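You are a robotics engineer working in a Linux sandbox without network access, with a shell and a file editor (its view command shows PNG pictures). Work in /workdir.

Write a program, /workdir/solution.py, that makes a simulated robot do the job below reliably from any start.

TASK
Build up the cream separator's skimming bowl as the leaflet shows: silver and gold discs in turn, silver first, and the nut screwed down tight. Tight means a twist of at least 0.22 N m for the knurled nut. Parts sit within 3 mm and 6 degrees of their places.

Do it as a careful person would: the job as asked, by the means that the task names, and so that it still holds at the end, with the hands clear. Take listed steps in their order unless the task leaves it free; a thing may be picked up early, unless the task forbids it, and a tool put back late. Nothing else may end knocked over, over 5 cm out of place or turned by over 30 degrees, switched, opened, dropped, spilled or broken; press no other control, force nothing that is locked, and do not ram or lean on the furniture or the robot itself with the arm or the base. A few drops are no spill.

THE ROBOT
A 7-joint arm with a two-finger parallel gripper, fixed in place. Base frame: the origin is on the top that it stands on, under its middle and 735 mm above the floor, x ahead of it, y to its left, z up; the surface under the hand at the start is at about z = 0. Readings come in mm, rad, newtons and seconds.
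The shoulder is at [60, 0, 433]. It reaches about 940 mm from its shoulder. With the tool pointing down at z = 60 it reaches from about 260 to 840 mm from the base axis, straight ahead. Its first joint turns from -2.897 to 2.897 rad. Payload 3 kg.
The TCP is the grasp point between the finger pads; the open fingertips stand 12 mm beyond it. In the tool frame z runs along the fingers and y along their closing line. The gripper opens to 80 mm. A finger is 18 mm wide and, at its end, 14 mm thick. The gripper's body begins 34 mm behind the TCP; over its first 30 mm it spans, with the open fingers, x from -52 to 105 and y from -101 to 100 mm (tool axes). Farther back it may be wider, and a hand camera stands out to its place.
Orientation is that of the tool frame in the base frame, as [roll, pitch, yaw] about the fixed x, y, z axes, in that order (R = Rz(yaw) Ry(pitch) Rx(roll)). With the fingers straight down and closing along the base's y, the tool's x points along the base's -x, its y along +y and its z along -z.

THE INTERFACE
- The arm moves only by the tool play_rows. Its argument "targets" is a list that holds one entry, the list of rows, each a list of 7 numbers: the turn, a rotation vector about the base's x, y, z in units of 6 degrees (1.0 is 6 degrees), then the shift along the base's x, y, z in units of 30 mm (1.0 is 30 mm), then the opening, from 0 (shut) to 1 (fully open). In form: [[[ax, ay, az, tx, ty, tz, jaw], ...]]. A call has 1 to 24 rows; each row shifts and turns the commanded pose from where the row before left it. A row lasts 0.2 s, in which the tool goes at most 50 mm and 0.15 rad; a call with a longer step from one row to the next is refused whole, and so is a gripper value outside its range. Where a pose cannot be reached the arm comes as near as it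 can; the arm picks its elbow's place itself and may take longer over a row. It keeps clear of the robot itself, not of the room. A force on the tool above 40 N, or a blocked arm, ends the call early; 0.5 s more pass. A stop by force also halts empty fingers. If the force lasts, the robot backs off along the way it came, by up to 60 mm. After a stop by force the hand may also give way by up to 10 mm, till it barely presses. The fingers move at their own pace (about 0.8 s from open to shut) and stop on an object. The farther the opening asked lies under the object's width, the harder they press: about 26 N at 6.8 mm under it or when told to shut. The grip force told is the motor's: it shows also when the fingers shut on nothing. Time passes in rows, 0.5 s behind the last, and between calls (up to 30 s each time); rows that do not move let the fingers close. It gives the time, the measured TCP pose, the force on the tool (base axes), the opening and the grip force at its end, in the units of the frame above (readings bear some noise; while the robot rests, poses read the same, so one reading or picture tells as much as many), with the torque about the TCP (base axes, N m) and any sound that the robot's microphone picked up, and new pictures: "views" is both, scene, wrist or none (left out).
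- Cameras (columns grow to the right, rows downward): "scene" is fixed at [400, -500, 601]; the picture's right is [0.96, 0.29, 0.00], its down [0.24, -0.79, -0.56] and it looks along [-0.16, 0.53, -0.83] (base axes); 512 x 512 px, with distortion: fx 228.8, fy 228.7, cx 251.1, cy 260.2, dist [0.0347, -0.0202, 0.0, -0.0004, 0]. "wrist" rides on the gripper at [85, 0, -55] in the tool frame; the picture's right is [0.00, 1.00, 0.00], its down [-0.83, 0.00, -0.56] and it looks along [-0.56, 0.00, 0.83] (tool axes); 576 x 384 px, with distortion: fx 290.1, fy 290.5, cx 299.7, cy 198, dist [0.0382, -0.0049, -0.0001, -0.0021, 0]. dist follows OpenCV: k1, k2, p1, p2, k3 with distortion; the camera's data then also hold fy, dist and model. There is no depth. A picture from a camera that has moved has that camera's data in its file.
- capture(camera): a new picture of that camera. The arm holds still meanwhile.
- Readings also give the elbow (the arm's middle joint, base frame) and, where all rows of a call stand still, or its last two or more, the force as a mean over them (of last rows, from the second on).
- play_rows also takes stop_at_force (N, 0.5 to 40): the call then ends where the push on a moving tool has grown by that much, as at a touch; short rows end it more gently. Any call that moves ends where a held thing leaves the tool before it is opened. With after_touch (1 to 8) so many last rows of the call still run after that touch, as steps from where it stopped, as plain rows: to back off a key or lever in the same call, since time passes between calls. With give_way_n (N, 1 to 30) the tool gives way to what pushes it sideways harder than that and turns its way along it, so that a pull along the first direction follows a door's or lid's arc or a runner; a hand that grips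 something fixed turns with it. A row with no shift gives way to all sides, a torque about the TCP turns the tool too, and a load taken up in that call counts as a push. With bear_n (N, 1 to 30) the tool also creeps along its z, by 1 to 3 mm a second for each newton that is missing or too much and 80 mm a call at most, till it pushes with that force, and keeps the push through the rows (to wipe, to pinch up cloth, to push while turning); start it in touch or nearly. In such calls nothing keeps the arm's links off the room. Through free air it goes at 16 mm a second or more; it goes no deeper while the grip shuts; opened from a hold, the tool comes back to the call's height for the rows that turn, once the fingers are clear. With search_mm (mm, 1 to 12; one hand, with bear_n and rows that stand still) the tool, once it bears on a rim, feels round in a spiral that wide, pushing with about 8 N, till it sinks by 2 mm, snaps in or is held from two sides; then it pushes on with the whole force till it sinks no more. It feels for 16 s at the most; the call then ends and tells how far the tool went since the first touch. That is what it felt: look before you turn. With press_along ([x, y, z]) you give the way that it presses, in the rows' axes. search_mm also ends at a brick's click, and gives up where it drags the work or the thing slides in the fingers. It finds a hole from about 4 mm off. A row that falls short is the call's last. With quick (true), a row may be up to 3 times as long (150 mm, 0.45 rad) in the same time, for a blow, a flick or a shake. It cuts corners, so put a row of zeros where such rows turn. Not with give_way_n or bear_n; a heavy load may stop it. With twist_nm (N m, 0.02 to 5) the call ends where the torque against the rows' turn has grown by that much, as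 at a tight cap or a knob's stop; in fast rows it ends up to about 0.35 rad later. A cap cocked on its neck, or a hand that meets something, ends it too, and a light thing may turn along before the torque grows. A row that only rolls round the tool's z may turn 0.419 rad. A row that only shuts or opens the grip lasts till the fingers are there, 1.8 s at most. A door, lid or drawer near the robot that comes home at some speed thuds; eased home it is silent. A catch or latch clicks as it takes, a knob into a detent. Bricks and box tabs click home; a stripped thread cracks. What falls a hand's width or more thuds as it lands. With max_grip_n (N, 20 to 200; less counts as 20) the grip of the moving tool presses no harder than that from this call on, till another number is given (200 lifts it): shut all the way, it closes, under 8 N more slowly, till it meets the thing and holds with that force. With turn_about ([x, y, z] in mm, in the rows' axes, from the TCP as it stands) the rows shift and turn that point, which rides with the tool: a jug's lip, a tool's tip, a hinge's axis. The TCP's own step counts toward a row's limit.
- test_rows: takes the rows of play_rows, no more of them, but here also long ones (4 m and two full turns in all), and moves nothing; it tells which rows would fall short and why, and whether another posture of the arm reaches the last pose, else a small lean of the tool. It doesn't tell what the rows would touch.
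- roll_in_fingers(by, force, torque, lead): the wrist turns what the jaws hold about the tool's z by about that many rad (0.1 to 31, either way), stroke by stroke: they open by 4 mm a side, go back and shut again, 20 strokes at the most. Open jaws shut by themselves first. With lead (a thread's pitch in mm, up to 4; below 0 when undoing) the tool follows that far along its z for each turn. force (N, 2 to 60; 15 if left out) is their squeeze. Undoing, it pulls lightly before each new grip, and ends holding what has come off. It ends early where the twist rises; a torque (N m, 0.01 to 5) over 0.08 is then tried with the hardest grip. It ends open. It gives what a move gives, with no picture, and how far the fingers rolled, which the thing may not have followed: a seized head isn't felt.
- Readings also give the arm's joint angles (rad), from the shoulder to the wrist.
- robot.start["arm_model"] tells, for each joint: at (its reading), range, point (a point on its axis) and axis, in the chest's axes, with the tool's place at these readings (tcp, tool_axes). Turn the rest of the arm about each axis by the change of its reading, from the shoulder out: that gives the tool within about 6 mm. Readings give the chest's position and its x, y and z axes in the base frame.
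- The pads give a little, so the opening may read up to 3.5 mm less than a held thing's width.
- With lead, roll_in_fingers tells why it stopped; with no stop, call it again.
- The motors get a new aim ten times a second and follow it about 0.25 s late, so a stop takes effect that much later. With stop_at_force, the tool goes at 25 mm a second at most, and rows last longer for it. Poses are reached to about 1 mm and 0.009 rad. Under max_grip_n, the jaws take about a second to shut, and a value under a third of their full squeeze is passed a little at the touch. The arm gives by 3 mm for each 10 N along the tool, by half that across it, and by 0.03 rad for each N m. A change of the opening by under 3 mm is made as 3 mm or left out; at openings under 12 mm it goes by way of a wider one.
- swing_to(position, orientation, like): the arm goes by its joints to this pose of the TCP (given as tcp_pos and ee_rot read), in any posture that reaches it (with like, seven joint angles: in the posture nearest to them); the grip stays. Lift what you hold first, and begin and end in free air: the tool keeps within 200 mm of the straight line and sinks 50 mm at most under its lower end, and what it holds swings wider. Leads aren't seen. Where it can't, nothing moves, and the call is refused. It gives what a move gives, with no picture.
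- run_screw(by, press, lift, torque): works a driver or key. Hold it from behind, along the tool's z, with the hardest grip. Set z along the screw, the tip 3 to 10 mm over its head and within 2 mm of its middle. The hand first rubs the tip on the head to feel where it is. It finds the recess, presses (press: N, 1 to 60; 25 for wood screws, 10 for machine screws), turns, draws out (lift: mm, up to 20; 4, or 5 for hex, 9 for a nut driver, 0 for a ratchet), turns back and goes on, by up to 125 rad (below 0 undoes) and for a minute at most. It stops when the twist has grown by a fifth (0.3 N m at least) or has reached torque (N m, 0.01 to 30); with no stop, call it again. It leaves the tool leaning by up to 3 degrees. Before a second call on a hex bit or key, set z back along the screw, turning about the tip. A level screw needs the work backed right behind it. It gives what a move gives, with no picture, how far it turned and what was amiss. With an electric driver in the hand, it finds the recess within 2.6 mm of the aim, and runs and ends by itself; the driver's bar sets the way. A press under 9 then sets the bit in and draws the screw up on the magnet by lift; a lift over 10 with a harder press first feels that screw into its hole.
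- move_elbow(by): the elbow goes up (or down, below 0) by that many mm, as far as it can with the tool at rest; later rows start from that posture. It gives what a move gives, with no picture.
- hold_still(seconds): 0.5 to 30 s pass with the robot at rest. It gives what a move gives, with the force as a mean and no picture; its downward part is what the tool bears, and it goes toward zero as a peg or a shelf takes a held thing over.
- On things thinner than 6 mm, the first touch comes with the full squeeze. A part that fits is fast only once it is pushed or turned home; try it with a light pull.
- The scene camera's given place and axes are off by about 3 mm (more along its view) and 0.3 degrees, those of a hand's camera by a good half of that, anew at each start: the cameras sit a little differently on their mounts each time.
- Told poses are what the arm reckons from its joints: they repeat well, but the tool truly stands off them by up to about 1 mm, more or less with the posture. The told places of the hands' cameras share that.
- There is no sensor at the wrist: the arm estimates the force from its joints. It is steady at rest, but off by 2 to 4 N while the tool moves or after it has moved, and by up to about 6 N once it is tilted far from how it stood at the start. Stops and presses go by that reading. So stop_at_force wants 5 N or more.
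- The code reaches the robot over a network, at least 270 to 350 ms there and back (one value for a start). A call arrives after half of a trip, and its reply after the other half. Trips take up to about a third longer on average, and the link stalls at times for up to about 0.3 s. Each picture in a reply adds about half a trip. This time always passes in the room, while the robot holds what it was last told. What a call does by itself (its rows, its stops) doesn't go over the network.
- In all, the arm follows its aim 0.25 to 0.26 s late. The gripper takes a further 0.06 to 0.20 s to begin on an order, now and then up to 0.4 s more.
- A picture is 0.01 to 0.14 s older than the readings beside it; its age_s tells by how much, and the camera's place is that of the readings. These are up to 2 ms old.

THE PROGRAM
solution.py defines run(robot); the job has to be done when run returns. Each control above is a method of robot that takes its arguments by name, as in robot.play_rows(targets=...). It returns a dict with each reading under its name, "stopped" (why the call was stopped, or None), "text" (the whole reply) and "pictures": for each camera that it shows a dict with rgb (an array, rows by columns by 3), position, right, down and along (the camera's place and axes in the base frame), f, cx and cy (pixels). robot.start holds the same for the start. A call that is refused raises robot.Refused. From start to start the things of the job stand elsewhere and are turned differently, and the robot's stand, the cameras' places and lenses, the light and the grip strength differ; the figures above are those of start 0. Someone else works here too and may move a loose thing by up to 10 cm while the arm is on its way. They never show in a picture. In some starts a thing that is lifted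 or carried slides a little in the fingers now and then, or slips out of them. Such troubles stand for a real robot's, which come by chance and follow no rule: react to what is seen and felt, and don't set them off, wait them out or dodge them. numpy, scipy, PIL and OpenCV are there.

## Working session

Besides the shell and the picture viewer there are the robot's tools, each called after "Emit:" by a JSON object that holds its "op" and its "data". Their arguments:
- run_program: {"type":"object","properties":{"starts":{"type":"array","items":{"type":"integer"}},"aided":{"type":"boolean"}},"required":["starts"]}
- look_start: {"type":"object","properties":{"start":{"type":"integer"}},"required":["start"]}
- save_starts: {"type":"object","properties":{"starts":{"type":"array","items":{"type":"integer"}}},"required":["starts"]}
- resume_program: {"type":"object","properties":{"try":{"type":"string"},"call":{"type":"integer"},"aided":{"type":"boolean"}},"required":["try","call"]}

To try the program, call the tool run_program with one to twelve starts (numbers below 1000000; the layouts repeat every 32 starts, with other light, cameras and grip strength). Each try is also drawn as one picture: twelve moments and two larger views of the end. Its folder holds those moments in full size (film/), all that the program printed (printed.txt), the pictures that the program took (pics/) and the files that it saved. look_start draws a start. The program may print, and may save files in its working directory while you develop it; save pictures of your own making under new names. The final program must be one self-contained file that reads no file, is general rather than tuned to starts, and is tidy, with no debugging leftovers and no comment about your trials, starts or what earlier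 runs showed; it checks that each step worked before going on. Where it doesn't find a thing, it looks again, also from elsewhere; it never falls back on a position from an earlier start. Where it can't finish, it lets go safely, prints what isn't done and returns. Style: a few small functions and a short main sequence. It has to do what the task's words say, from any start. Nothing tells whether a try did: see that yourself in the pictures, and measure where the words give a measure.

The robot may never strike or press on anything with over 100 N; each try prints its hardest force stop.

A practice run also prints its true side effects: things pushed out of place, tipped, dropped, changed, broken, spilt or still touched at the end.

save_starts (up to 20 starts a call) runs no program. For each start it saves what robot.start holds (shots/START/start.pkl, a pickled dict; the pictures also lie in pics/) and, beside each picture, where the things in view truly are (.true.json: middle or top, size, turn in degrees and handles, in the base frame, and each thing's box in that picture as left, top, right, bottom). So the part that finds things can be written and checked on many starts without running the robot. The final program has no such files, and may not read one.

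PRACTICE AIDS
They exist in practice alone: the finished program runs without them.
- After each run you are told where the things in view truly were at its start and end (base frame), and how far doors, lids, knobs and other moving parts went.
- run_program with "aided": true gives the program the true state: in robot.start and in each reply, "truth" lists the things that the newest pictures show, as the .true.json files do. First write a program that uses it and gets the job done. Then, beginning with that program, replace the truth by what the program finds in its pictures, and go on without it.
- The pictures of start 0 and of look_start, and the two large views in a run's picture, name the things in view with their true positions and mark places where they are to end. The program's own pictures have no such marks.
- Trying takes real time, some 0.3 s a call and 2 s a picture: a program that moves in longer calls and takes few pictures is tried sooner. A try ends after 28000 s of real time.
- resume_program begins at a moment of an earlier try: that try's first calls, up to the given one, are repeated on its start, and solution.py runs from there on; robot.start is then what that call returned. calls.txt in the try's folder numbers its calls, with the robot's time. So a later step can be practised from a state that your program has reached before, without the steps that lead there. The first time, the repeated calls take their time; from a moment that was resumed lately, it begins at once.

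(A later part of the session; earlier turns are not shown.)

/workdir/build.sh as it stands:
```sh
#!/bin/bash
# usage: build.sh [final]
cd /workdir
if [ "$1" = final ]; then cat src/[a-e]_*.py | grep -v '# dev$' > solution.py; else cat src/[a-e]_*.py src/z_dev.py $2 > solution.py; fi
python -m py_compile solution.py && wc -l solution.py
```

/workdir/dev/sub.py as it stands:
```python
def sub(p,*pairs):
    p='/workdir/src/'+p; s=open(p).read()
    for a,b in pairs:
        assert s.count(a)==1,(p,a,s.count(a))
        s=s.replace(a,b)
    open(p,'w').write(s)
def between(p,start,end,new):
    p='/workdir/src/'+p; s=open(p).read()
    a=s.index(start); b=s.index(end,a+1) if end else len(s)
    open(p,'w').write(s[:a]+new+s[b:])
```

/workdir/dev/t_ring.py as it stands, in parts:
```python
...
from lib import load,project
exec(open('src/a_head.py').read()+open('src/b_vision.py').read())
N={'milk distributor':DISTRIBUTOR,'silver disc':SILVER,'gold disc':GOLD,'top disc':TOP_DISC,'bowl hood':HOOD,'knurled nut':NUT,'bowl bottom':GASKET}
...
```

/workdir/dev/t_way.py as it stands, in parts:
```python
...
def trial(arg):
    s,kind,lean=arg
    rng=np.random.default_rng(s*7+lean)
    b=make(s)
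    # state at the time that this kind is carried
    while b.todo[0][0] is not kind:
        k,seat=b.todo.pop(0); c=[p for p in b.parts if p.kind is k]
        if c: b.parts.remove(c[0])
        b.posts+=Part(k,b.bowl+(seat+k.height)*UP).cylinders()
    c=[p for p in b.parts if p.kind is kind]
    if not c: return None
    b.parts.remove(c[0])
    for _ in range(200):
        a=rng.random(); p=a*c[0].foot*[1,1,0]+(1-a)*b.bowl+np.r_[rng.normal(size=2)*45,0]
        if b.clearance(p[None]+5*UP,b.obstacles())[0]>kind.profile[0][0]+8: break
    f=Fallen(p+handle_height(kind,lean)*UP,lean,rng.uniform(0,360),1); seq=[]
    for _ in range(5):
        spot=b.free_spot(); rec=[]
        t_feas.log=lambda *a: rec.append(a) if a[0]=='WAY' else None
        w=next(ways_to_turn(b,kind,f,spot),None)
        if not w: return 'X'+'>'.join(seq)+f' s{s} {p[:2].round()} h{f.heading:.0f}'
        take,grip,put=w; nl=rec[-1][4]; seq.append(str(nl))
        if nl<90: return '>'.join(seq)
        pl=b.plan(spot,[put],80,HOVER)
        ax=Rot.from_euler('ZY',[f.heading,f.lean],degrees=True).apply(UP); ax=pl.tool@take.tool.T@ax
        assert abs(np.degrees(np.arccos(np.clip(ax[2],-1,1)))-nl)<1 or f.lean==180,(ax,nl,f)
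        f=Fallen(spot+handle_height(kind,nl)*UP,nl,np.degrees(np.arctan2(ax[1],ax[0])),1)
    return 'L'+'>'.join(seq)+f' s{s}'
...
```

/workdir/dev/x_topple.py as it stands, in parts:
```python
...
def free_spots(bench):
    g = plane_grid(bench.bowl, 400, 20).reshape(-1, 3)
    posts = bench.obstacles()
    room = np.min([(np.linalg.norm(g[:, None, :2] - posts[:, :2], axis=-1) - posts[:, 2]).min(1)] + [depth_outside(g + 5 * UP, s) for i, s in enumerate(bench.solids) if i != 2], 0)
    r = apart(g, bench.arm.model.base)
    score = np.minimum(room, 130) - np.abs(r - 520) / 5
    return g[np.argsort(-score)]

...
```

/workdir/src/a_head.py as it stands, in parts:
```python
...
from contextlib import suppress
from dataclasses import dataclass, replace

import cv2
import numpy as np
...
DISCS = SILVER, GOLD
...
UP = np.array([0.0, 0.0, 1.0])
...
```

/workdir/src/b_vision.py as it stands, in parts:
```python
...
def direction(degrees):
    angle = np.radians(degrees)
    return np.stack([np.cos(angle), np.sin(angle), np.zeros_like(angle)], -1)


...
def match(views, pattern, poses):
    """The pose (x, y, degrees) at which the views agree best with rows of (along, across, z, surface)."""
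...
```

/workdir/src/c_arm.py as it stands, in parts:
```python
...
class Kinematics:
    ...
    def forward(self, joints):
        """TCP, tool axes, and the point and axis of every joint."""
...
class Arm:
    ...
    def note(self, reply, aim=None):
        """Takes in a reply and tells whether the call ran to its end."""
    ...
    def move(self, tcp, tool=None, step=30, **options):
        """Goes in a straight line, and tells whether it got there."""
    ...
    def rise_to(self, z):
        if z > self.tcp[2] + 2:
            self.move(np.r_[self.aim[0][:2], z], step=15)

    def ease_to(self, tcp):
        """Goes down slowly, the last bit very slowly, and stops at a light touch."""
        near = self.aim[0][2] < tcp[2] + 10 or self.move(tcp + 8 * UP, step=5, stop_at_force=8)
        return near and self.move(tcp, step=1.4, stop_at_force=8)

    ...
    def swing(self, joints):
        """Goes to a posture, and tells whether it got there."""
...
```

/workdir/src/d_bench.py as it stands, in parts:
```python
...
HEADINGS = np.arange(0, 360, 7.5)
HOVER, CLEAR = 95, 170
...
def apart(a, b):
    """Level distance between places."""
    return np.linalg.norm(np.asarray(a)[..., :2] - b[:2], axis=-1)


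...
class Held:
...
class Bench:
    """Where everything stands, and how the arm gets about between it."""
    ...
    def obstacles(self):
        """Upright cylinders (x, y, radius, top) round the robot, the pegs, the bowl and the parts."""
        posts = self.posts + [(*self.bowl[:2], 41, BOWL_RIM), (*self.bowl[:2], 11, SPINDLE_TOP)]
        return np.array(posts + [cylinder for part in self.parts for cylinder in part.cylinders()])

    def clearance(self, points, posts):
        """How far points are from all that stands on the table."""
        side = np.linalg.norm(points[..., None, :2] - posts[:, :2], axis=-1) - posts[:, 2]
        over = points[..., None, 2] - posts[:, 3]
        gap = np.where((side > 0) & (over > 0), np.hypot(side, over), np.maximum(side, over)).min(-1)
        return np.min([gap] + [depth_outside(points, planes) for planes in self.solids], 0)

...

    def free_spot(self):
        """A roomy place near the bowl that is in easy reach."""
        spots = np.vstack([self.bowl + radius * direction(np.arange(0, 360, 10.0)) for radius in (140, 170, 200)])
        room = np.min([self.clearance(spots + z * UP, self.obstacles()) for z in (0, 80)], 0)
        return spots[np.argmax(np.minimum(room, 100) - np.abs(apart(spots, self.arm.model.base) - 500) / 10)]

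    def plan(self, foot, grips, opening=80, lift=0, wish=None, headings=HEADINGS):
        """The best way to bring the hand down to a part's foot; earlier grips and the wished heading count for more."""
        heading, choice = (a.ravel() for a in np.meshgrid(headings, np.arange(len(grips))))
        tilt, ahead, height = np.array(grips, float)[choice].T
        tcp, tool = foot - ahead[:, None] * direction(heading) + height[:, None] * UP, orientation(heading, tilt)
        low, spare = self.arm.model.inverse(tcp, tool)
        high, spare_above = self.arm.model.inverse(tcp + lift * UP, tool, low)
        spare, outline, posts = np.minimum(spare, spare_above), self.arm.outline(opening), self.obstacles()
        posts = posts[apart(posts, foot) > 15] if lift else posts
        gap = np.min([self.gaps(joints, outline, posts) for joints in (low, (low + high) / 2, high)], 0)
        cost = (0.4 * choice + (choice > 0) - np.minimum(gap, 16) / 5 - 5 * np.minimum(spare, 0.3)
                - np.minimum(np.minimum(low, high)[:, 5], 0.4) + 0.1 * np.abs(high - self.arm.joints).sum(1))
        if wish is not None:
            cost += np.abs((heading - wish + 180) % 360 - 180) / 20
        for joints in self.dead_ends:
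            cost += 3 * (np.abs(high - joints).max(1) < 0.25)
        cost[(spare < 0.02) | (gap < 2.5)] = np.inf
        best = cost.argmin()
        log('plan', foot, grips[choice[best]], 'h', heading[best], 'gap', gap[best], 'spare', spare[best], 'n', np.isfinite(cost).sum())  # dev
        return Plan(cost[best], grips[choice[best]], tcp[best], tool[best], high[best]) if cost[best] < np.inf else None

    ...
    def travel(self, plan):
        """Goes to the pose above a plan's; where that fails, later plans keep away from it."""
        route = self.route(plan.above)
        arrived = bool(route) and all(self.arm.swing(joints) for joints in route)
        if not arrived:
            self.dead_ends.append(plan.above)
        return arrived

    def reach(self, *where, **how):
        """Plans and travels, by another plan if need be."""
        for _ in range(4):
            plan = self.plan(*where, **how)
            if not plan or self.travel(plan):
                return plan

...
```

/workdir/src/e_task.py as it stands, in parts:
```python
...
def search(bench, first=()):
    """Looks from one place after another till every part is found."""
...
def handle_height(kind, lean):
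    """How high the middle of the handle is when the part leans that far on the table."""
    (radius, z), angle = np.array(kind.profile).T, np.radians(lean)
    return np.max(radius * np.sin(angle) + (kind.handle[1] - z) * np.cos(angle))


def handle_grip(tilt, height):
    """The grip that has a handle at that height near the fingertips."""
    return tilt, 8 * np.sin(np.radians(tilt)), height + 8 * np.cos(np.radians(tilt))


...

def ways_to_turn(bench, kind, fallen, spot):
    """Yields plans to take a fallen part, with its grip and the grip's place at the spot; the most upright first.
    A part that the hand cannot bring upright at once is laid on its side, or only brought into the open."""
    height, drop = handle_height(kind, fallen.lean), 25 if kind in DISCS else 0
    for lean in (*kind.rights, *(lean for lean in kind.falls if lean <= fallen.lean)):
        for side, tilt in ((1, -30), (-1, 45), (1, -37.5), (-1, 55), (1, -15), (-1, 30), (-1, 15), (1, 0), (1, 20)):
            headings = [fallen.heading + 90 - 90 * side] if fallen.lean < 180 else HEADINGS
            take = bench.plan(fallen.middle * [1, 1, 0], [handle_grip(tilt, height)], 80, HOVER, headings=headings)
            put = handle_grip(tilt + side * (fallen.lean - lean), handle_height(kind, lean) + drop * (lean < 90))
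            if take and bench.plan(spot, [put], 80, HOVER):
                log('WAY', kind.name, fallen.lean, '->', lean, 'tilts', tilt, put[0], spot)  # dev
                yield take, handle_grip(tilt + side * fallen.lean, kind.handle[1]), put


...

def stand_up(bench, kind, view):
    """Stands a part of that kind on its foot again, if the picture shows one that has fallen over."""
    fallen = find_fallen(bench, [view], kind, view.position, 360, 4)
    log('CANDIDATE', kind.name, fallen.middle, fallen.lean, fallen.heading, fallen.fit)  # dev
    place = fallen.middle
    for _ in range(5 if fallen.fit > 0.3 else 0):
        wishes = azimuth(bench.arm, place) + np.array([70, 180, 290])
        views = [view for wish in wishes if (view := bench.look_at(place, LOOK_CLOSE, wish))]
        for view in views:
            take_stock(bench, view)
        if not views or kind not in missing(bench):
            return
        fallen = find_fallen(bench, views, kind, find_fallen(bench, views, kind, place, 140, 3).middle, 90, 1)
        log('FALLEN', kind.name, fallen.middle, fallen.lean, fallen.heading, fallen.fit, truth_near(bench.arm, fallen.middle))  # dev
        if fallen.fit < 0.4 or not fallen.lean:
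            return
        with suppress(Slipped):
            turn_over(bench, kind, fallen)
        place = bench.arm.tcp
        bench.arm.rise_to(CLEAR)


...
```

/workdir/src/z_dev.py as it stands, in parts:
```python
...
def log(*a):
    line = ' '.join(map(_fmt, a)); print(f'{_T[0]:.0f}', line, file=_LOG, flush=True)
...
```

```bash
cd /workdir && cat dev/layouts.py dev/sub.py; cat tmp/lib.py; grep -n "SLIPPED" -B6 -A12 runs/026_start5/log.txt | cut -c1-220 | head -80
```

```text
import json,pickle,numpy as np
def start(s): return pickle.load(open(f'/workdir/shots/{s}/start.pkl','rb'))
def layout(s):
    T={}
    import os
    for k in range(s%32,200,32):
        if not os.path.exists(f'/workdir/shots/{k}'): continue
        for c in('scene','wrist'):
            for t in json.load(open(f'/workdir/shots/{k}/pics/000_{c}.true.json'))['things']:
                if not any(u['name']==t['name'] and np.hypot(*np.subtract(u['centre'],t['centre'])[:2])<10 for u in T.values()): T[len(T)]=t
    o={}
    for t in T.values(): o.setdefault(t['name'],[]).append(t)
    g=np.mean([t['centre'] for t in o['gold disc']],0); v=np.mean([t['centre'] for t in o['silver disc']],0)
    o['bowl']=(g+v)[:2]/2; o['row']=(v-g)[:2]/np.linalg.norm(v-g)
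    return o
def sub(p,*pairs):
    p='/workdir/src/'+p; s=open(p).read()
    for a,b in pairs:
        assert s.count(a)==1,(p,a,s.count(a))
        s=s.replace(a,b)
    open(p,'w').write(s)
def between(p,start,end,new):
    p='/workdir/src/'+p; s=open(p).read()
    a=s.index(start); b=s.index(end,a+1) if end else len(s)
    open(p,'w').write(s[:a]+new+s[b:])
import json,numpy as np,cv2
from PIL import Image
def load(f):
    f=f.replace('.png','').replace('.json','')
    c=json.load(open(f+'.json'))
    for k in('position','right','down','along','dist'): c[k]=np.array(c[k],float)
    c['rgb']=np.array(Image.open(f+'.png').convert('RGB'))
    return c
def project(c,P):
    d=np.asarray(P,float)-c['position']
    z=d@c['along']; x=d@c['right']/z; y=d@c['down']/z
    k1,k2,p1,p2,k3=c['dist']; r=x*x+y*y; g=1+k1*r+k2*r*r+k3*r**3
    xd=x*g+2*p1*x*y+p2*(r+2*x*x); yd=y*g+p1*(r+2*y*y)+2*p2*x*y
    return np.stack([c['f']*xd+c['cx'],c['fy']*yd+c['cy']],-1)
def rect(c,xy,z,half=40,res=0.125):
    g=np.arange(-half,half,res)+res/2
    X,Y=np.meshgrid(xy[0]+g,xy[1]-g)
    uv=project(c,np.stack([X,Y,X*0+z],-1)).astype(np.float32)
    return cv2.remap(c['rgb'],uv[...,0],uv[...,1],cv2.INTER_CUBIC)
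def side(c,xy,z0,z1,half=45,res=0.125):
    d=np.array([xy[0],xy[1],0])-c['position']; d[2]=0; d/=np.linalg.norm(d); t=np.array([d[1],-d[0],0])
    g=np.arange(-half,half,res)+res/2; zz=np.arange(z1,z0,-res)
    G,Z=np.meshgrid(g,zz)
    P=np.array([xy[0],xy[1],0])+G[...,None]*t+Z[...,None]*np.array([0,0,1])
    uv=project(c,P).astype(np.float32)
    im=cv2.remap(c['rgb'],uv[...,0],uv[...,1],cv2.INTER_CUBIC)
    for z in range(int(np.ceil(z0/10)*10),int(z1),10):
        y=int((z1-z)/res); cv2.line(im,(0,y),(im.shape[1],y),(255,255,0),1); cv2.putText(im,str(z),(2,y-2),0,0.5,(255,255,0),1)
    for x in range(-int(half//10*10),int(half),10):
        u=int((x+half)/res); cv2.line(im,(u,0),(u,im.shape[0]),(0,255,255),1)
    return im
def grid(im,half,res,step=5):
    im=im.copy()
    for r in range(step,int(half),step):
        for a in range(0,360,30):
            cv2.ellipse(im,(int(half/res),int(half/res)),(int(r/res),int(r/res)),0,a-3,a+3,(0,255,255),1)
    return im
def save(im,f): Image.fromarray(np.ascontiguousarray(im)).save('/workdir/tmp/'+f)
def tile(ims,n):
    h=max(i.shape[0] for i in ims); w=max(i.shape[1] for i in ims)
    o=np.zeros((h*((len(ims)+n-1)//n),w*n,3),np.uint8)
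    for k,i in enumerate(ims): o[k//n*h:k//n*h+i.shape[0],k%n*w:k%n*w+i.shape[1]]=i
    return o
def ray(c,uv):
    K=np.array([[c['f'],0,c['cx']],[0,c['fy'],c['cy']],[0,0,1]])
    n=cv2.undistortPoints(np.array(uv,float).reshape(-1,1,2),K,c['dist']).reshape(-1,2)
    return n[:,:1]*c['right']+n[:,1:]*c['down']+c['along']
def onplane(c,uv,z):
    d=ray(c,uv); return c['position']+d*((z-c['position'][2])/d[:,2:])
def tri(obs):
    A=np.zeros((3,3));b=np.zeros(3)
    for c,uv in obs:
        d=ray(c,uv)[0]; d/=np.linalg.norm(d); M=np.eye(3)-np.outer(d,d); A+=M; b+=M@c['position']
    return np.linalg.solve(A,b)
def xygrid(im,xy,half,res,step=50):
    im=im.copy()
    for x in range(int(np.ceil((xy[0]-half)/step)*step),int(xy[0]+half),step):
        u=int((x-xy[0]+half)/res); cv2.line(im,(u,0),(u,im.shape[0]),(0,200,200),1); cv2.putText(im,str(x),(u+2,12),0,0.4,(255,255,0),1)
    for y in range(int(np.ceil((xy[1]-half)/step)*step),int(xy[1]+half),step):
        v=int((xy[1]+half-y)/res); cv2.line(im,(0,v),(im.shape[1],v),(0,200,200),1); cv2.putText(im,str(y),(2,v-2),0,0.4,(255,255,0),1)
    return im
392-455 . at [622.8, -18.8, 72.9] F[0.3, -0.9, 0.3] w55.2   [-0.04 0.72 0.0 2.08 -0.01 0.33 -0.55]
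393-456 . at [622.7, -18.8, 73.1] F[0.4, -0.8, 0.3] w55.2   [-0.04 0.72 0.0 2.09 -0.01 0.33 -0.55]
394-458 . at [622.6, -18.6, 73.0] F[-1.0, -1.3, 0.9] w40.2   [-0.04 0.72 0.0 2.09 -0.01 0.33 -0.55]
395-459 . at [622.7, -18.6, 73.0] F[0.1, -0.6, 0.3] w40.2   [-0.04 0.72 0.0 2.09 -0.01 0.33 -0.55]
396-459 grasp 40.20 ([0.66 0.07 0.0] 0.84 -0.02) (bowl hood (623.00 -18.00 38.00) 0 (0.00 76.00))
397-461 . at [622.4, -19.1, 131.8] F[-1.3, -1.1, 0.3] w0.0 stopped in row 5: the held thing left the tool  [-0.04 0.57 0.0 2.14 -0.01 0.42 -0.55]
398:461 SLIPPED hood at [622.4, -19.1, 131.8] F[-1.3, -1.1, 0.3] w0.0 stopped in row 5: the held thing left the tool 
399-462 . at [622.8, -19.0, 131.9] F[-1.1, -1.1, 0.5] w55.2   [-0.04 0.57 0.0 2.14 -0.01 0.42 -0.55]
400-464 . at [622.3, -19.3, 170.3] F[-0.5, -0.5, 0.4] w55.2   [-0.04 0.48 0.01 2.17 -0.01 0.49 -0.55]
401-465 . at [622.3, -19.3, 170.2] F[-0.5, -0.5, 0.4] w55.2   [-0.04 0.48 0.01 2.17 -0.01 0.49 -0.55]
402-465 new hood [628.31 -30.41 76.0]
403-465 LANDED (((628.00 -30.00 38.00) 0 (0.00 76.00)))
404-465 plan [467.24 -0.82 32.0] (0 0 74) h 210.00 gap 71.00 spare 0.33 n 43
405-465 plan [467.24 -0.82 32.0] (15 0 76.50) h 225.00 gap 72.93 spare 0.47 n 43
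406-465 plan [467.24 -0.82 32.0] (-15 0 76.50) h 300.00 gap 72.93 spare 0.44 n 32
407-465 plan [467.24 -0.82 32.0] (30 0 76.50) h 187.50 gap 72.80 spare 0.71 n 42
408-465 plan [467.24 -0.82 32.0] (45 0 76.50) h 180.00 gap 68.91 spare 0.92 n 42
409-465 plan [467.24 -0.82 32.0] (52.50 0 76.50) h 180.00 gap 60.01 spare 0.99 n 43
410-465 plan [628.31 -30.41 0.0] (0 0 74) h 210.00 gap 34.78 spare 0.90 n 229
--
414-473 . at [628.1, -30.2, 75.2] F[0.0, -0.4, 0.7] w55.2   [-0.06 0.73 0.0 2.07 -0.01 0.35 -0.56]
415-474 . at [628.1, -30.2, 75.4] F[-0.1, -0.4, 0.6] w55.2   [-0.06 0.73 0.0 2.07 -0.01 0.35 -0.56]
416-476 . at [628.0, -30.1, 75.3] F[0.1, 0.0, 0.9] w40.0   [-0.06 0.73 0.0 2.07 -0.01 0.34 -0.56]
417-477 . at [628.1, -30.1, 75.3] F[0.2, -0.8, 1.1] w40.0   [-0.06 0.73 0.0 2.07 -0.01 0.34 -0.56]
418-477 grasp 40.00 ([0.6 -0.34 0.0] 0.84 -0.04) (bowl hood (628.00 -30.00 38.00) 0 (0.00 76.00))
419-479 . at [628.2, -30.7, 145.4] F[-0.1, 0.9, 0.1] w13.2 stopped in row 6: the held thing left the tool  [-0.07 0.55 0.01 2.13 -0.01 0.46 -0.57]
420:479 SLIPPED hood at [628.2, -30.7, 145.4] F[-0.1, 0.9, 0.1] w13.2 stopped in row 6: the held thing left the tool 
421-481 . at [628.3, -30.7, 145.5] F[-0.9, 0.4, -0.6] w55.5   [-0.07 0.55 0.01 2.13 -0.01 0.47 -0.57]
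422-482 . at [628.0, -30.9, 169.7] F[0.5, -0.3, -0.8] w55.5   [-0.07 0.49 0.02 2.14 -0.01 0.51 -0.57]
423-483 . at [628.1, -30.9, 169.6] F[0.5, -0.3, -0.7] w55.5   [-0.07 0.49 0.02 2.14 -0.01 0.51 -0.57]
424-483 LANDED (((710.00 -54.00 34.00) 113 (-24.00 91.00)))
425-483 plan [467.24 -0.82 0.0] (0 0 170) h 210.00 gap 46.88 spare 0.35 n 43
426-486 . at [466.4, -0.9, 169.9] F[-0.4, -0.7, 0.4] w55.5   [-0.04 0.19 0.03 2.69 -0.02 0.26 -0.52]
427-487 . at [467.0, -1.0, 169.9] F[-0.4, -0.6, 0.7] w55.5   [-0.04 0.19 0.03 2.69 -0.02 0.26 -0.52]
428-487 on spindle hood None (top disc (466.00 0.00 82.00) 0 (66.00 99.00))
429-487 plan [467.24 -0.82 0.0] (0 0 170) h 112.50 gap 46.88 spare 0.35 n 43
430-490 . at [467.2, -0.7, 169.7] F[-0.5, -0.5, 0.5] w55.5   [0.04 0.19 -0.04 2.69 0.0 0.26 1.17]
431-491 . at [467.1, -0.8, 169.6] F[-0.5, -0.5, 0.5] w55.5   [0.04 0.19 -0.04 2.69 0.0 0.26 1.17]
432-491 on spindle hood ([1.37 -1.93 58.5] 0.21 0.28) (top disc (466.00 0.00 82.00) 0 (66.00 99.00))
```

```bash
cd /workdir && python - <<'EOF'
import glob,re
for f in sorted(glob.glob('runs/0[12]*/log.txt')):
    if not re.search('0(17|21|26)_',f): continue
    kind=None; out=[]
    for l in open(f):
        m=re.match(r'\d+ again (\w+)',l)
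        if m: kind=m.group(1); first=True
        m=re.match(r'(\d+) in hand \[(\S+) (\S+) (\S+)\]',l)
        if m and first:
            first=False
            if abs(float(m.group(4)))>1.5 or abs(float(m.group(2)))+abs(float(m.group(3)))>1: out.append(f'{kind[:4]}({m.group(2)},{m.group(3)},{m.group(4)})')
        if 'SLIPPED' in l: out.append('OUT:'+l.split()[2][:4])
    print(f.split('/')[1],*out)
EOF
```

```text
017_start1
017_start12
017_start15
017_start19
017_start2
017_start22
017_start25
017_start26 OUT:at
017_start27
017_start31
017_start5
017_start9
021_start1 gold(-0.17,0.07,2.0)
021_start12
021_start19
021_start26
026_start0
026_start15
026_start2
026_start22
026_start25
026_start26 silv(-0.12,-1.29,0.0) OUT:top OUT:nut
026_start27
026_start3
026_start31
026_start4
026_start5 gold(-0.02,0.08,2.0) OUT:hood OUT:hood
026_start9 gold(-1.31,0.37,-6.0)
```

```bash
cd /workdir && grep -n "SLIPPED" runs/*/log.txt | cut -c1-200; ls runs/011_start26; grep -l -i "left the tool" runs/*/* 2>/dev/null | head -30; cat runs/026_start26/printed.txt
```

```text
runs/017_start26/log.txt:233:225 SLIPPED at [428.5, 104.1, 61.7] F[-1.7, -1.9, 2.3] w18.6 stopped in row 2: the held thing left the tool 
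runs/026_start26/log.txt:368:460 SLIPPED top disc at [548.0, 419.9, 165.7] F[1.2, -0.6, -1.1] w0.0 the held thing left the tool ['heard: thud']
runs/026_start26/log.txt:462:557 SLIPPED nut at [495.5, 209.4, 193.6] F[-1.6, 0.6, 0.7] w0.0 the held thing left the tool ['heard: thud']
runs/026_start5/log.txt:398:461 SLIPPED hood at [622.4, -19.1, 131.8] F[-1.3, -1.1, 0.3] w0.0 stopped in row 5: the held thing left the tool 
runs/026_start5/log.txt:420:479 SLIPPED hood at [628.2, -30.7, 145.4] F[-0.1, 0.9, 0.1] w13.2 stopped in row 6: the held thing left the tool 
calls.txt
film.png
printed.txt
solution.py
runs/016_start12/log.txt
runs/017_start26/log.txt
runs/026_start26/log.txt
runs/026_start5/log.txt
runs/028_start3/log.txt
Stopped: a nut is not to be found standing upright. Not done: nut, tightening
end t 745.9
```

```bash
cd /workdir && python - <<'EOF'
exec(open('dev/sub.py').read())
between('d_bench.py','    def free_spot(self):','    def plan(self','''    def free_spots(self):
        """A few roomy places round the bowl, those in easy reach first."""
        spots, chosen = np.vstack([self.bowl + radius * direction(HEADINGS) for radius in (140, 170, 200)]), []
        room = np.min([self.clearance(spots + z * UP, self.obstacles()) for z in (0, 80)], 0)
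        for i in np.argsort(np.abs(apart(spots, self.arm.model.base) - 520) / 10 - np.minimum(room, 100)):
            if room[i] > 55 and all(apart(spots[i], other) > 100 for other in chosen):
                chosen.append(spots[i])
        return chosen[:3]

''')
between('e_task.py','def ways_to_turn','def stand_up','''def ways_to_turn(bench, kind, fallen, opening):
    """Yields a plan to take a fallen part, the grip that this gives, and where and how to put the part down.
    One that the hand cannot bring upright at once is laid on its side, or only brought into the open."""
    height, drop = handle_height(kind, fallen.lean), 25 if kind in DISCS else 0
    takes = [(side, bench.plan(fallen.middle * [1, 1, 0], [handle_grip(tilt, height)], opening, HOVER,
                               headings=[fallen.heading + 90 - 90 * side] if fallen.lean < 180 else HEADINGS))
             for side, tilt in ((1, -30), (-1, 45), (1, -37.5), (-1, 55), (1, -15), (-1, 30), (-1, 15), (1, 0), (1, 20))]
    leans = [*kind.rights, *(lean for lean in kind.falls if lean <= fallen.lean)]
    for lean, spot, (side, take) in product(leans, bench.free_spots(), [pair for pair in takes if pair[1]]):
        tilt = take.grip[0]
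        put = handle_grip(tilt + side * (fallen.lean - lean), handle_height(kind, lean) + drop * (lean < 90))
        if bench.plan(spot, [put], opening, HOVER):
            log('WAY', kind.name, fallen.lean, '->', lean, 'tilts', tilt, put[0], spot)  # dev
            yield take, handle_grip(tilt + side * fallen.lean, kind.handle[1]), spot, put


def turn_over(bench, kind, fallen):
    """Puts a fallen part down on a free spot, as near to upright as the hand can turn it."""
    arm, opening = bench.arm, min(80, kind.handle[0] + 22)
    arm.grip(opening)
    way = next((way for way in ways_to_turn(bench, kind, fallen, opening) if bench.travel(way[0])), None)
    if not way:
        return
    take, grip, spot, put = way
    if arm.ease_to(take.tcp) or arm.tcp[2] < take.tcp[2] + 4:
        arm.grip(0)
        arm.held = Held(kind, grip) if abs(arm.width - kind.handle[0]) < 5 else arm.grip(opening)
    log('TAKEN', arm.reply, take.tcp)  # dev
    arm.rise_to(take.tcp[2] + HOVER)
    if arm.held:
        plan = bench.reach(spot, [put], opening, HOVER) or bench.reach(take.tcp * [1, 1, 0], [take.grip], opening, HOVER) or take
        arm.ease_to(np.r_[arm.aim[0][:2], plan.tcp[2]])
        log('PUT', arm.reply, plan.tcp)  # dev
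        arm.held = None
        arm.grip(80)
        arm.move(arm.aim[0] + 20 * (UP - arm.tool[:, 2]), step=5)


''')
sub('a_head.py',('from dataclasses import dataclass, replace\n','from dataclasses import dataclass, replace\nfrom itertools import product\n'))
s=open('dev/t_way.py').read()
s=s.replace("spot=b.free_spot(); rec=[]","op=min(80,kind.handle[0]+22); rec=[]").replace("ways_to_turn(b,kind,f,spot)","ways_to_turn(b,kind,f,op)").replace("take,grip,put=w","take,grip,spot,put=w").replace("b.plan(spot,[put],80,HOVER)","b.plan(spot,[put],op,HOVER)")
open('dev/t_way.py','w').write(s)
EOF
cd dev; OMP_NUM_THREADS=1 python t_way.py
```

```text
distributor 105 {'15': 13, '35': 3} 4
silver disc 180 {'55': 7, '180>55': 5, '62': 4} 28
top disc 115 {'X s0 [ 312. -140.] h146': 1, '115>30': 3, '30': 7, '42': 4, 'L115>115>115>115>115 s30': 1} 14
top disc 180 {'115>115>30': 2, '115>30': 13, '115>115>42': 1} 64
hood 114 {'X s0 [ 439. -121.] h157': 1, '15': 10, '114>15': 4, '27': 1} 8
hood 180 {'114>15': 16} 61
nut 90 {'25': 3, '90>10': 4, 'X s6 [362. 391.] h318': 1, '10': 3, 'X s14 [159. 492.] h220': 1, 'X s20 [305. 519.] h324': 1, 'X s22 [255. 341.] h236': 1, 'X s26 [609. 135.] h249': 1, 'X s28 [416. 368.] h105': 1} 8
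nut 180 {'90>10': 11, '180>90>10': 5} 71
```

```bash
cd /workdir && cat > dev/x_drop.py <<'EOF'

_travel, _DROPS = Bench.travel, {'distributor': 1, 'silver disc': 1, 'top disc': 1, 'hood': 1, 'nut': 1}
def _drop_travel(self, plan):
    arm = self.arm
    if arm.held and arm.held.ring and _DROPS.get(arm.held.kind.name, 0):
        kind = arm.held.kind
        _DROPS[kind.name] -= 1
        rng = np.random.default_rng(int(abs(arm.joints).sum() * 1e4))
        route = self.route(plan.above)
        goal = arm.model.forward(route[0][None])[0][0]
        arm.swing(arm.joints + rng.uniform(0, 0.7) * (route[0] - arm.joints))
        d = (goal - arm.tcp) / np.linalg.norm(goal - arm.tcp) * rng.uniform(0, 15) / 30
        rows = [[0, 0, 0, *d, 0]] + [[0, 0, 0, *d, kind.opening / 80]] * 3
        arm.held, arm.opening = None, kind.opening
        arm.note(arm.robot.play_rows(targets=[np.array(rows).tolist()]))
        log('SLIPPED (test)', kind.name, arm.reply)
        raise Slipped
    return _travel(self, plan)
Bench.travel = _drop_travel
EOF
cat > dev/ev.sh <<'EOF'
#!/bin/bash
# usage: ev.sh RUN  -> events per start
for d in /workdir/runs/$1_*; do echo "== $(basename $d) $(cat $d/printed.txt | tr '\n' ' ' | cut -c1-150)"; grep "SLIPPED\|LANDED\|STUCK\|REFUSED\|NO ROUTE\|NOT THERE\|leant\|on spindle .*None\|in hand .*None err\|CANDIDATE\|FALLEN\|WAY\|TAKEN\|PUT\|passed its limit" $d/log.txt | cut -c1-${2:-200}; done
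EOF
./build.sh dev dev/x_drop.py
```

```text
1063 solution.py
```

Emit:
{"op": "run_program", "data": {"starts": [8,5,27,22], "aided": true}}

```text
start 8: the program ran to its end; ended at 419 s after 196 calls; force stops 0; side effects: none; picture: runs/029_start8/film.png
truly, at the start (base frame, mm): milk distributor middle [142.0, 499.0, 32.0], turned 52.0 degrees; silver disc middle [285.0, 675.0, 36.0], turned -90.0 degrees; silver disc middle [375.0, 675.0, 36.0], turned -90.0 degrees; silver disc middle [285.0, 585.0, 36.0], turned -90.0 degrees; silver disc middle [375.0, 585.0, 36.0], turned -90.0 degrees; gold disc middle [285.0, 175.0, 36.0], turned -90.0 degrees; gold disc middle [375.0, 175.0, 36.0], turned -90.0 degrees; gold disc middle [285.0, 85.0, 36.0], turned -90.0 degrees; gold disc middle [375.0, 85.0, 36.0], turned -90.0 degrees; top disc middle [90.0, 336.0, 16.0], turned -174.0 degrees; bowl hood middle [218.0, 313.0, 38.0], turned -2.0 degrees; knurled nut middle [208.0, 398.0, 9.0], turned 51.0 degrees; bowl bottom middle [330.0, 380.0, 66.0], turned -90.0 degrees; skimming bowl leaflet middle [552.0, 273.0, 133.0], turned -88.0 degrees
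truly, at the end (base frame, mm): milk distributor middle [330.0, 380.0, 64.0], turned 21.0 degrees; silver disc middle [330.0, 381.0, 45.0], turned -156.0 degrees; silver disc middle [330.0, 380.0, 61.0], turned -82.0 degrees; silver disc middle [339.0, 505.0, 10.0], turned -91.0 degrees; silver disc middle [330.0, 380.0, 53.0], turned -123.0 degrees; gold disc middle [330.0, 380.0, 49.0], turned -77.0 degrees; gold disc middle [330.0, 380.0, 57.0], turned -67.0 degrees; gold disc middle [285.0, 85.0, 36.0], turned -90.0 degrees; gold disc middle [330.0, 380.0, 65.0], turned -58.0 degrees; top disc middle [90.0, 336.0, 16.0], turned -174.0 degrees; bowl hood middle [218.0, 313.0, 38.0], turned -2.0 degrees; knurled nut middle [208.0, 398.0, 9.0], turned 51.0 degrees; bowl bottom middle [330.0, 380.0, 66.0], turned -90.0 degrees; skimming bowl leaflet middle [552.0, 273.0, 133.0], turned -88.0 degrees
Stopped: the hand cannot get at a silver disc. Not done: silver disc, gold disc, top disc, hood, nut, tightening
end t 419.2

start 5: the program ran to its end; ended at 386 s after 187 calls; force stops 0; side effects: none; picture: runs/029_start5/film.png
truly, at the start (base frame, mm): milk distributor middle [456.0, 149.0, 32.0], turned -116.0 degrees; silver disc middle [643.0, 240.0, 36.0], turned -135.0 degrees; silver disc middle [707.0, 177.0, 36.0], turned -135.0 degrees; silver disc middle [580.0, 177.0, 36.0], turned -135.0 degrees; silver disc middle [643.0, 113.0, 36.0], turned -135.0 degrees; gold disc middle [290.0, -113.0, 36.0], turned -135.0 degrees; gold disc middle [354.0, -177.0, 36.0], turned -135.0 degrees; gold disc middle [226.0, -177.0, 36.0], turned -135.0 degrees; gold disc middle [290.0, -240.0, 36.0], turned -135.0 degrees; top disc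 middle [285.0, 65.0, 16.0], turned -55.0 degrees; bowl hood middle [623.0, -18.0, 38.0], turned 111.0 degrees; knurled nut middle [126.0, -188.0, 9.0], turned -96.0 degrees; bowl bottom middle [467.0, 0.0, 66.0], turned -135.0 degrees; skimming bowl leaflet middle [696.0, -213.0, 133.0], turned -137.0 degrees
truly, at the end (base frame, mm): milk distributor middle [467.0, 0.0, 64.0], turned -140.0 degrees; silver disc middle [467.0, 0.0, 45.0], turned -173.0 degrees; silver disc middle [467.0, 0.0, 53.0], turned -164.0 degrees; silver disc middle [566.0, 100.0, 10.0], turned -144.0 degrees; silver disc middle [466.0, 0.0, 61.0], turned -142.0 degrees; gold disc middle [467.0, 0.0, 57.0], turned -98.0 degrees; gold disc middle [467.0, 0.0, 49.0], turned -98.0 degrees; gold disc middle [226.0, -177.0, 36.0], turned -135.0 degrees; gold disc middle [467.0, 0.0, 65.0], turned -90.0 degrees; top disc middle [285.0, 65.0, 16.0], turned -55.0 degrees; bowl hood middle [623.0, -18.0, 38.0], turned 111.0 degrees; knurled nut middle [126.0, -188.0, 9.0], turned -96.0 degrees; bowl bottom middle [467.0, 0.0, 66.0], turned -135.0 degrees; skimming bowl leaflet middle [696.0, -213.0, 133.0], turned -137.0 degrees
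Stopped: the hand cannot get at a silver disc. Not done: silver disc, gold disc, top disc, hood, nut, tightening
end t 385.8

start 27: the program ran to its end; ended at 423 s after 195 calls; force stops 0; side effects: none; picture: runs/029_start27/film.png
truly, at the start (base frame, mm): milk distributor middle [280.0, 519.0, 32.0], turned -1.0 degrees; silver disc middle [285.0, 425.0, 36.0], turned -90.0 degrees; silver disc middle [375.0, 425.0, 36.0], turned -90.0 degrees; silver disc middle [285.0, 335.0, 36.0], turned -90.0 degrees; silver disc middle [375.0, 335.0, 36.0], turned -90.0 degrees; gold disc middle [285.0, -75.0, 36.0], turned -90.0 degrees; gold disc middle [375.0, -75.0, 36.0], turned -90.0 degrees; gold disc middle [285.0, -165.0, 36.0], turned -90.0 degrees; gold disc middle [375.0, -165.0, 36.0], turned -90.0 degrees; top disc middle [352.0, 241.0, 16.0], turned -141.0 degrees; bowl hood middle [466.0, 132.0, 38.0], turned -19.0 degrees; knurled nut middle [445.0, -23.0, 9.0], turned 86.0 degrees; skimming bowl leaflet middle [632.0, 50.0, 133.0], turned -91.0 degrees; bowl bottom middle [330.0, 130.0, 66.0], turned -90.0 degrees
truly, at the end (base frame, mm): milk distributor middle [330.0, 130.0, 64.0], turned -70.0 degrees; silver disc middle [330.0, 130.0, 45.0], turned -174.0 degrees; silver disc middle [330.0, 130.0, 53.0], turned -134.0 degrees; silver disc middle [318.0, 229.0, 10.0], turned 113.0 degrees; silver disc middle [330.0, 130.0, 61.0], turned -105.0 degrees; gold disc middle [330.0, 130.0, 65.0], turned -37.0 degrees; gold disc middle [330.0, 130.0, 49.0], turned -57.0 degrees; gold disc middle [285.0, -165.0, 36.0], turned -90.0 degrees; gold disc middle [330.0, 130.0, 57.0], turned -53.0 degrees; top disc middle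 [367.0, 247.0, 16.0], turned -136.0 degrees; bowl hood middle [466.0, 132.0, 38.0], turned -19.0 degrees; knurled nut middle [445.0, -23.0, 9.0], turned 86.0 degrees; bowl bottom middle [330.0, 130.0, 66.0], turned -90.0 degrees; skimming bowl leaflet middle [632.0, 50.0, 133.0], turned -91.0 degrees
Stopped: the hand cannot get at a silver disc. Not done: silver disc, gold disc, top disc, hood, nut, tightening
end t 423.1

start 22: the program ran to its end; ended at 353 s after 119 calls; force stops 0; side effects: none; picture: runs/029_start22/film.png
truly, at the start (base frame, mm): milk distributor middle [82.0, 714.0, 32.0], turned 2.0 degrees; silver disc middle [185.0, 725.0, 36.0], turned -90.0 degrees; silver disc middle [275.0, 725.0, 36.0], turned -90.0 degrees; silver disc middle [185.0, 635.0, 36.0], turned -90.0 degrees; silver disc middle [275.0, 635.0, 36.0], turned -90.0 degrees; gold disc middle [185.0, 225.0, 36.0], turned -90.0 degrees; gold disc middle [275.0, 225.0, 36.0], turned -90.0 degrees; gold disc middle [185.0, 135.0, 36.0], turned -90.0 degrees; gold disc middle [275.0, 135.0, 36.0], turned -90.0 degrees; top disc middle [440.0, 159.0, 16.0], turned -67.0 degrees; bowl hood middle [344.0, 357.0, 38.0], turned 132.0 degrees; knurled nut middle [151.0, 292.0, 9.0], turned -85.0 degrees; bowl bottom middle [230.0, 430.0, 66.0], turned -90.0 degrees
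truly, at the end (base frame, mm): milk distributor middle [65.0, 592.0, 18.0], turned 1.0 degrees; silver disc middle [185.0, 725.0, 36.0], turned -90.0 degrees; silver disc middle [275.0, 725.0, 36.0], turned -90.0 degrees; silver disc middle [191.0, 624.0, 39.0], turned 52.0 degrees; silver disc middle [275.0, 635.0, 36.0], turned -90.0 degrees; gold disc middle [185.0, 225.0, 36.0], turned -90.0 degrees; gold disc middle [275.0, 225.0, 36.0], turned -90.0 degrees; gold disc middle [185.0, 135.0, 36.0], turned -90.0 degrees; gold disc middle [275.0, 135.0, 36.0], turned -90.0 degrees; top disc middle [440.0, 159.0, 16.0], turned -67.0 degrees; bowl hood middle [344.0, 357.0, 38.0], turned 132.0 degrees; knurled nut middle [151.0, 292.0, 9.0], turned -85.0 degrees; washing soda tin middle [570.0, -170.0, 65.0], turned -90.0 degrees
Stopped: a silver disc is not to be found, or cannot be stood up. Not done: silver disc, gold disc, silver disc, gold disc, silver disc, gold disc, silver disc, gold disc, top disc, hood, nut, tightening
end t 353.2
```

```bash
cd /workdir && dev/ev.sh 029 190
```

```text
== 029_start22 Stopped: a silver disc is not to be found, or cannot be stood up. Not done: silver disc, gold disc, silver disc, gold disc, silver disc, gold disc, si
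81 SLIPPED (test) distributor at [146.6, 651.2, 176.4] F[-0.5, 0.3, 0.5] w37.1  
82 LANDED (((65.00 592.00 18.00) 105 (-23.00 58.00)))
96 LANDED (((185.00 725.00 36.00) 0 (26.00 46.00)) ((275.00 725.00 36.00) 0 (26.00 46.00)) ((191.00 624.00 39.00) 39 (5.00 72.00)) ((275.00 635.00 36.00) 0 (26.00 46.00)))
100 on spindle silver disc None None
106 on spindle silver disc None None
111 on spindle silver disc None None
114 CANDIDATE silver disc [61.3 620.22 20.0] 180 0 0.05
119 CANDIDATE silver disc [52.7 627.52 0.0] 0 0 0.07
125 CANDIDATE silver disc [236.01 229.48 0.0] 0 0 0.03
132 CANDIDATE silver disc [476.63 801.7 20.0] 180 0 0.04
138 CANDIDATE silver disc [66.51 585.55 0.0] 0 0 0.14
144 CANDIDATE silver disc [270.64 178.45 20.0] 180 0 0.04
150 CANDIDATE silver disc [274.64 193.73 0.0] 0 0 0.03
157 CANDIDATE silver disc [630.2 710.18 20.0] 180 0 0.06
166 CANDIDATE silver disc [68.88 1170.51 20.0] 180 0 0.38
179 CANDIDATE silver disc [454.46 73.53 20.0] 180 0 0.04
186 CANDIDATE silver disc [92.06 182.54 0.0] 0 0 0.04
191 CANDIDATE silver disc [92.06 182.54 0.0] 0 0 0.04
196 CANDIDATE silver disc [482.3 209.38 20.0] 180 0 0.04
206 CANDIDATE silver disc [45.18 542.71 20.0] 180 0 0.05
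211 CANDIDATE silver disc [65.46 590.05 0.0] 0 0 0.14
221 CANDIDATE silver disc [47.25 593.45 20.0] 180 0 0.11
227 CANDIDATE silver disc [230.06 31.35 20.0] 180 0 0.04
233 CANDIDATE silver disc [161.06 634.75 0.0] 0 0 0.10
244 CANDIDATE silver disc [400.79 690.7 20.0] 180 0 0.03
257 CANDIDATE silver disc [357.75 -151.98 20.0] 180 0 0.04
267 CANDIDATE silver disc [45.74 614.95 0.0] 0 0 0.17
272 CANDIDATE silver disc [41.74 606.95 0.0] 0 0 0.17
278 CANDIDATE silver disc [280.14 178.65 0.0] 0 0 0.04
286 CANDIDATE silver disc [237.92 726.91 20.0] 180 0 0.03
291 CANDIDATE silver disc [67.04 586.05 0.0] 0 0 0.13
298 CANDIDATE silver disc [-156.25 430.55 20.0] 180 0 0.04
305 CANDIDATE silver disc [282.84 163.05 20.0] 180 0 0.03
313 CANDIDATE silver disc [651.25 734.0 0.0] 0 0 0.10
320 CANDIDATE silver disc [72.58 1170.6 20.0] 180 0 0.36
328 CANDIDATE silver disc [482.39 -295.37 20.0] 180 0 0.54
346 FALLEN silver disc [353.39 -338.37 20.0] 180 0 0.07 None
== 029_start27 Stopped: the hand cannot get at a silver disc. Not done: silver disc, gold disc, top disc, hood, nut, tightening end t 423.1 
78 NOT THERE None
82 LANDED (((191.00 500.00 32.00) 0 (0.00 64.00)))
104 SLIPPED (test) distributor at [217.5, 452.0, 168.2] F[-1.1, 0.7, 0.2] w36.6  ['heard: thud']
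105 LANDED (((209.00 472.00 32.00) 0 (0.00 64.00)))
167 SLIPPED (test) silver disc at [312.9, 284.7, 137.9] F[-0.3, 0.3, 1.1] w71.8  ['heard: thud']
169 LANDED (((285.00 425.00 36.00) 0 (26.00 46.00)) ((375.00 425.00 36.00) 0 (26.00 46.00)) ((318.00 229.00 10.00) 180 (0.00 21.00)) ((375.00 335.00 36.00) 0 (26.00 46.00)))
242 in hand [0.0 0.0 0.0] None err ([-0.65 -1.08 0.05] 0)
327 in hand [0.0 0.0 0.0] None err ([-0.52 -1.28 -0.39] 0)
== 029_start5 Stopped: the hand cannot get at a silver disc. Not done: silver disc, gold disc, top disc, hood, nut, tightening end t 385.8 
83 SLIPPED (test) distributor at [464.7, 120.2, 169.7] F[-0.4, 0.1, 0.9] w36.8  ['heard: thud']
84 LANDED (((464.00 132.00 32.00) 0 (0.00 64.00)))
144 SLIPPED (test) silver disc at [516.9, 57.8, 152.8] F[-1.5, -0.3, 1.3] w72.8  ['heard: thud']
146 LANDED (((643.00 240.00 36.00) 0 (26.00 46.00)) ((707.00 177.00 36.00) 0 (26.00 46.00)) ((566.00 100.00 10.00) 0 (0.00 21.00)) ((643.00 113.00 36.00) 0 (26.00 46.00)))
217 in hand [0.0 0.0 0.0] None err ([-0.09 -1.11 -0.28] 0)
296 in hand [0.0 0.0 0.0] None err ([0.08 -0.76 0.35] 0)
== 029_start8 Stopped: the hand cannot get at a silver disc. Not done: silver disc, gold disc, top disc, hood, nut, tightening end t 419.2 
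83 SLIPPED (test) distributor at [157.7, 490.8, 160.6] F[-2.3, -0.1, 0.9] w36.6  ['heard: thud']
85 LANDED (((152.00 494.00 32.00) 0 (0.00 64.00)))
146 SLIPPED (test) silver disc at [328.3, 421.2, 161.7] F[-3.2, -0.6, 2.7] w72.0  
148 LANDED (((285.00 675.00 36.00) 0 (26.00 46.00)) ((375.00 675.00 36.00) 0 (26.00 46.00)) ((330.00 500.00 10.00) 0 (0.00 21.00)) ((375.00 585.00 36.00) 0 (26.00 46.00)))
220 in hand [0.0 0.0 0.0] None err ([0.41 0.07 0.44] 0)
416 LANDED (((330.00 381.00 45.00) 0 (34.00 55.00)) ((330.00 380.00 61.00) 0 (50.00 71.00)) ((339.00 505.00 10.00) 0 (0.00 21.00)) ((330.00 380.00 53.00) 0 (42.00 63.00)))
```

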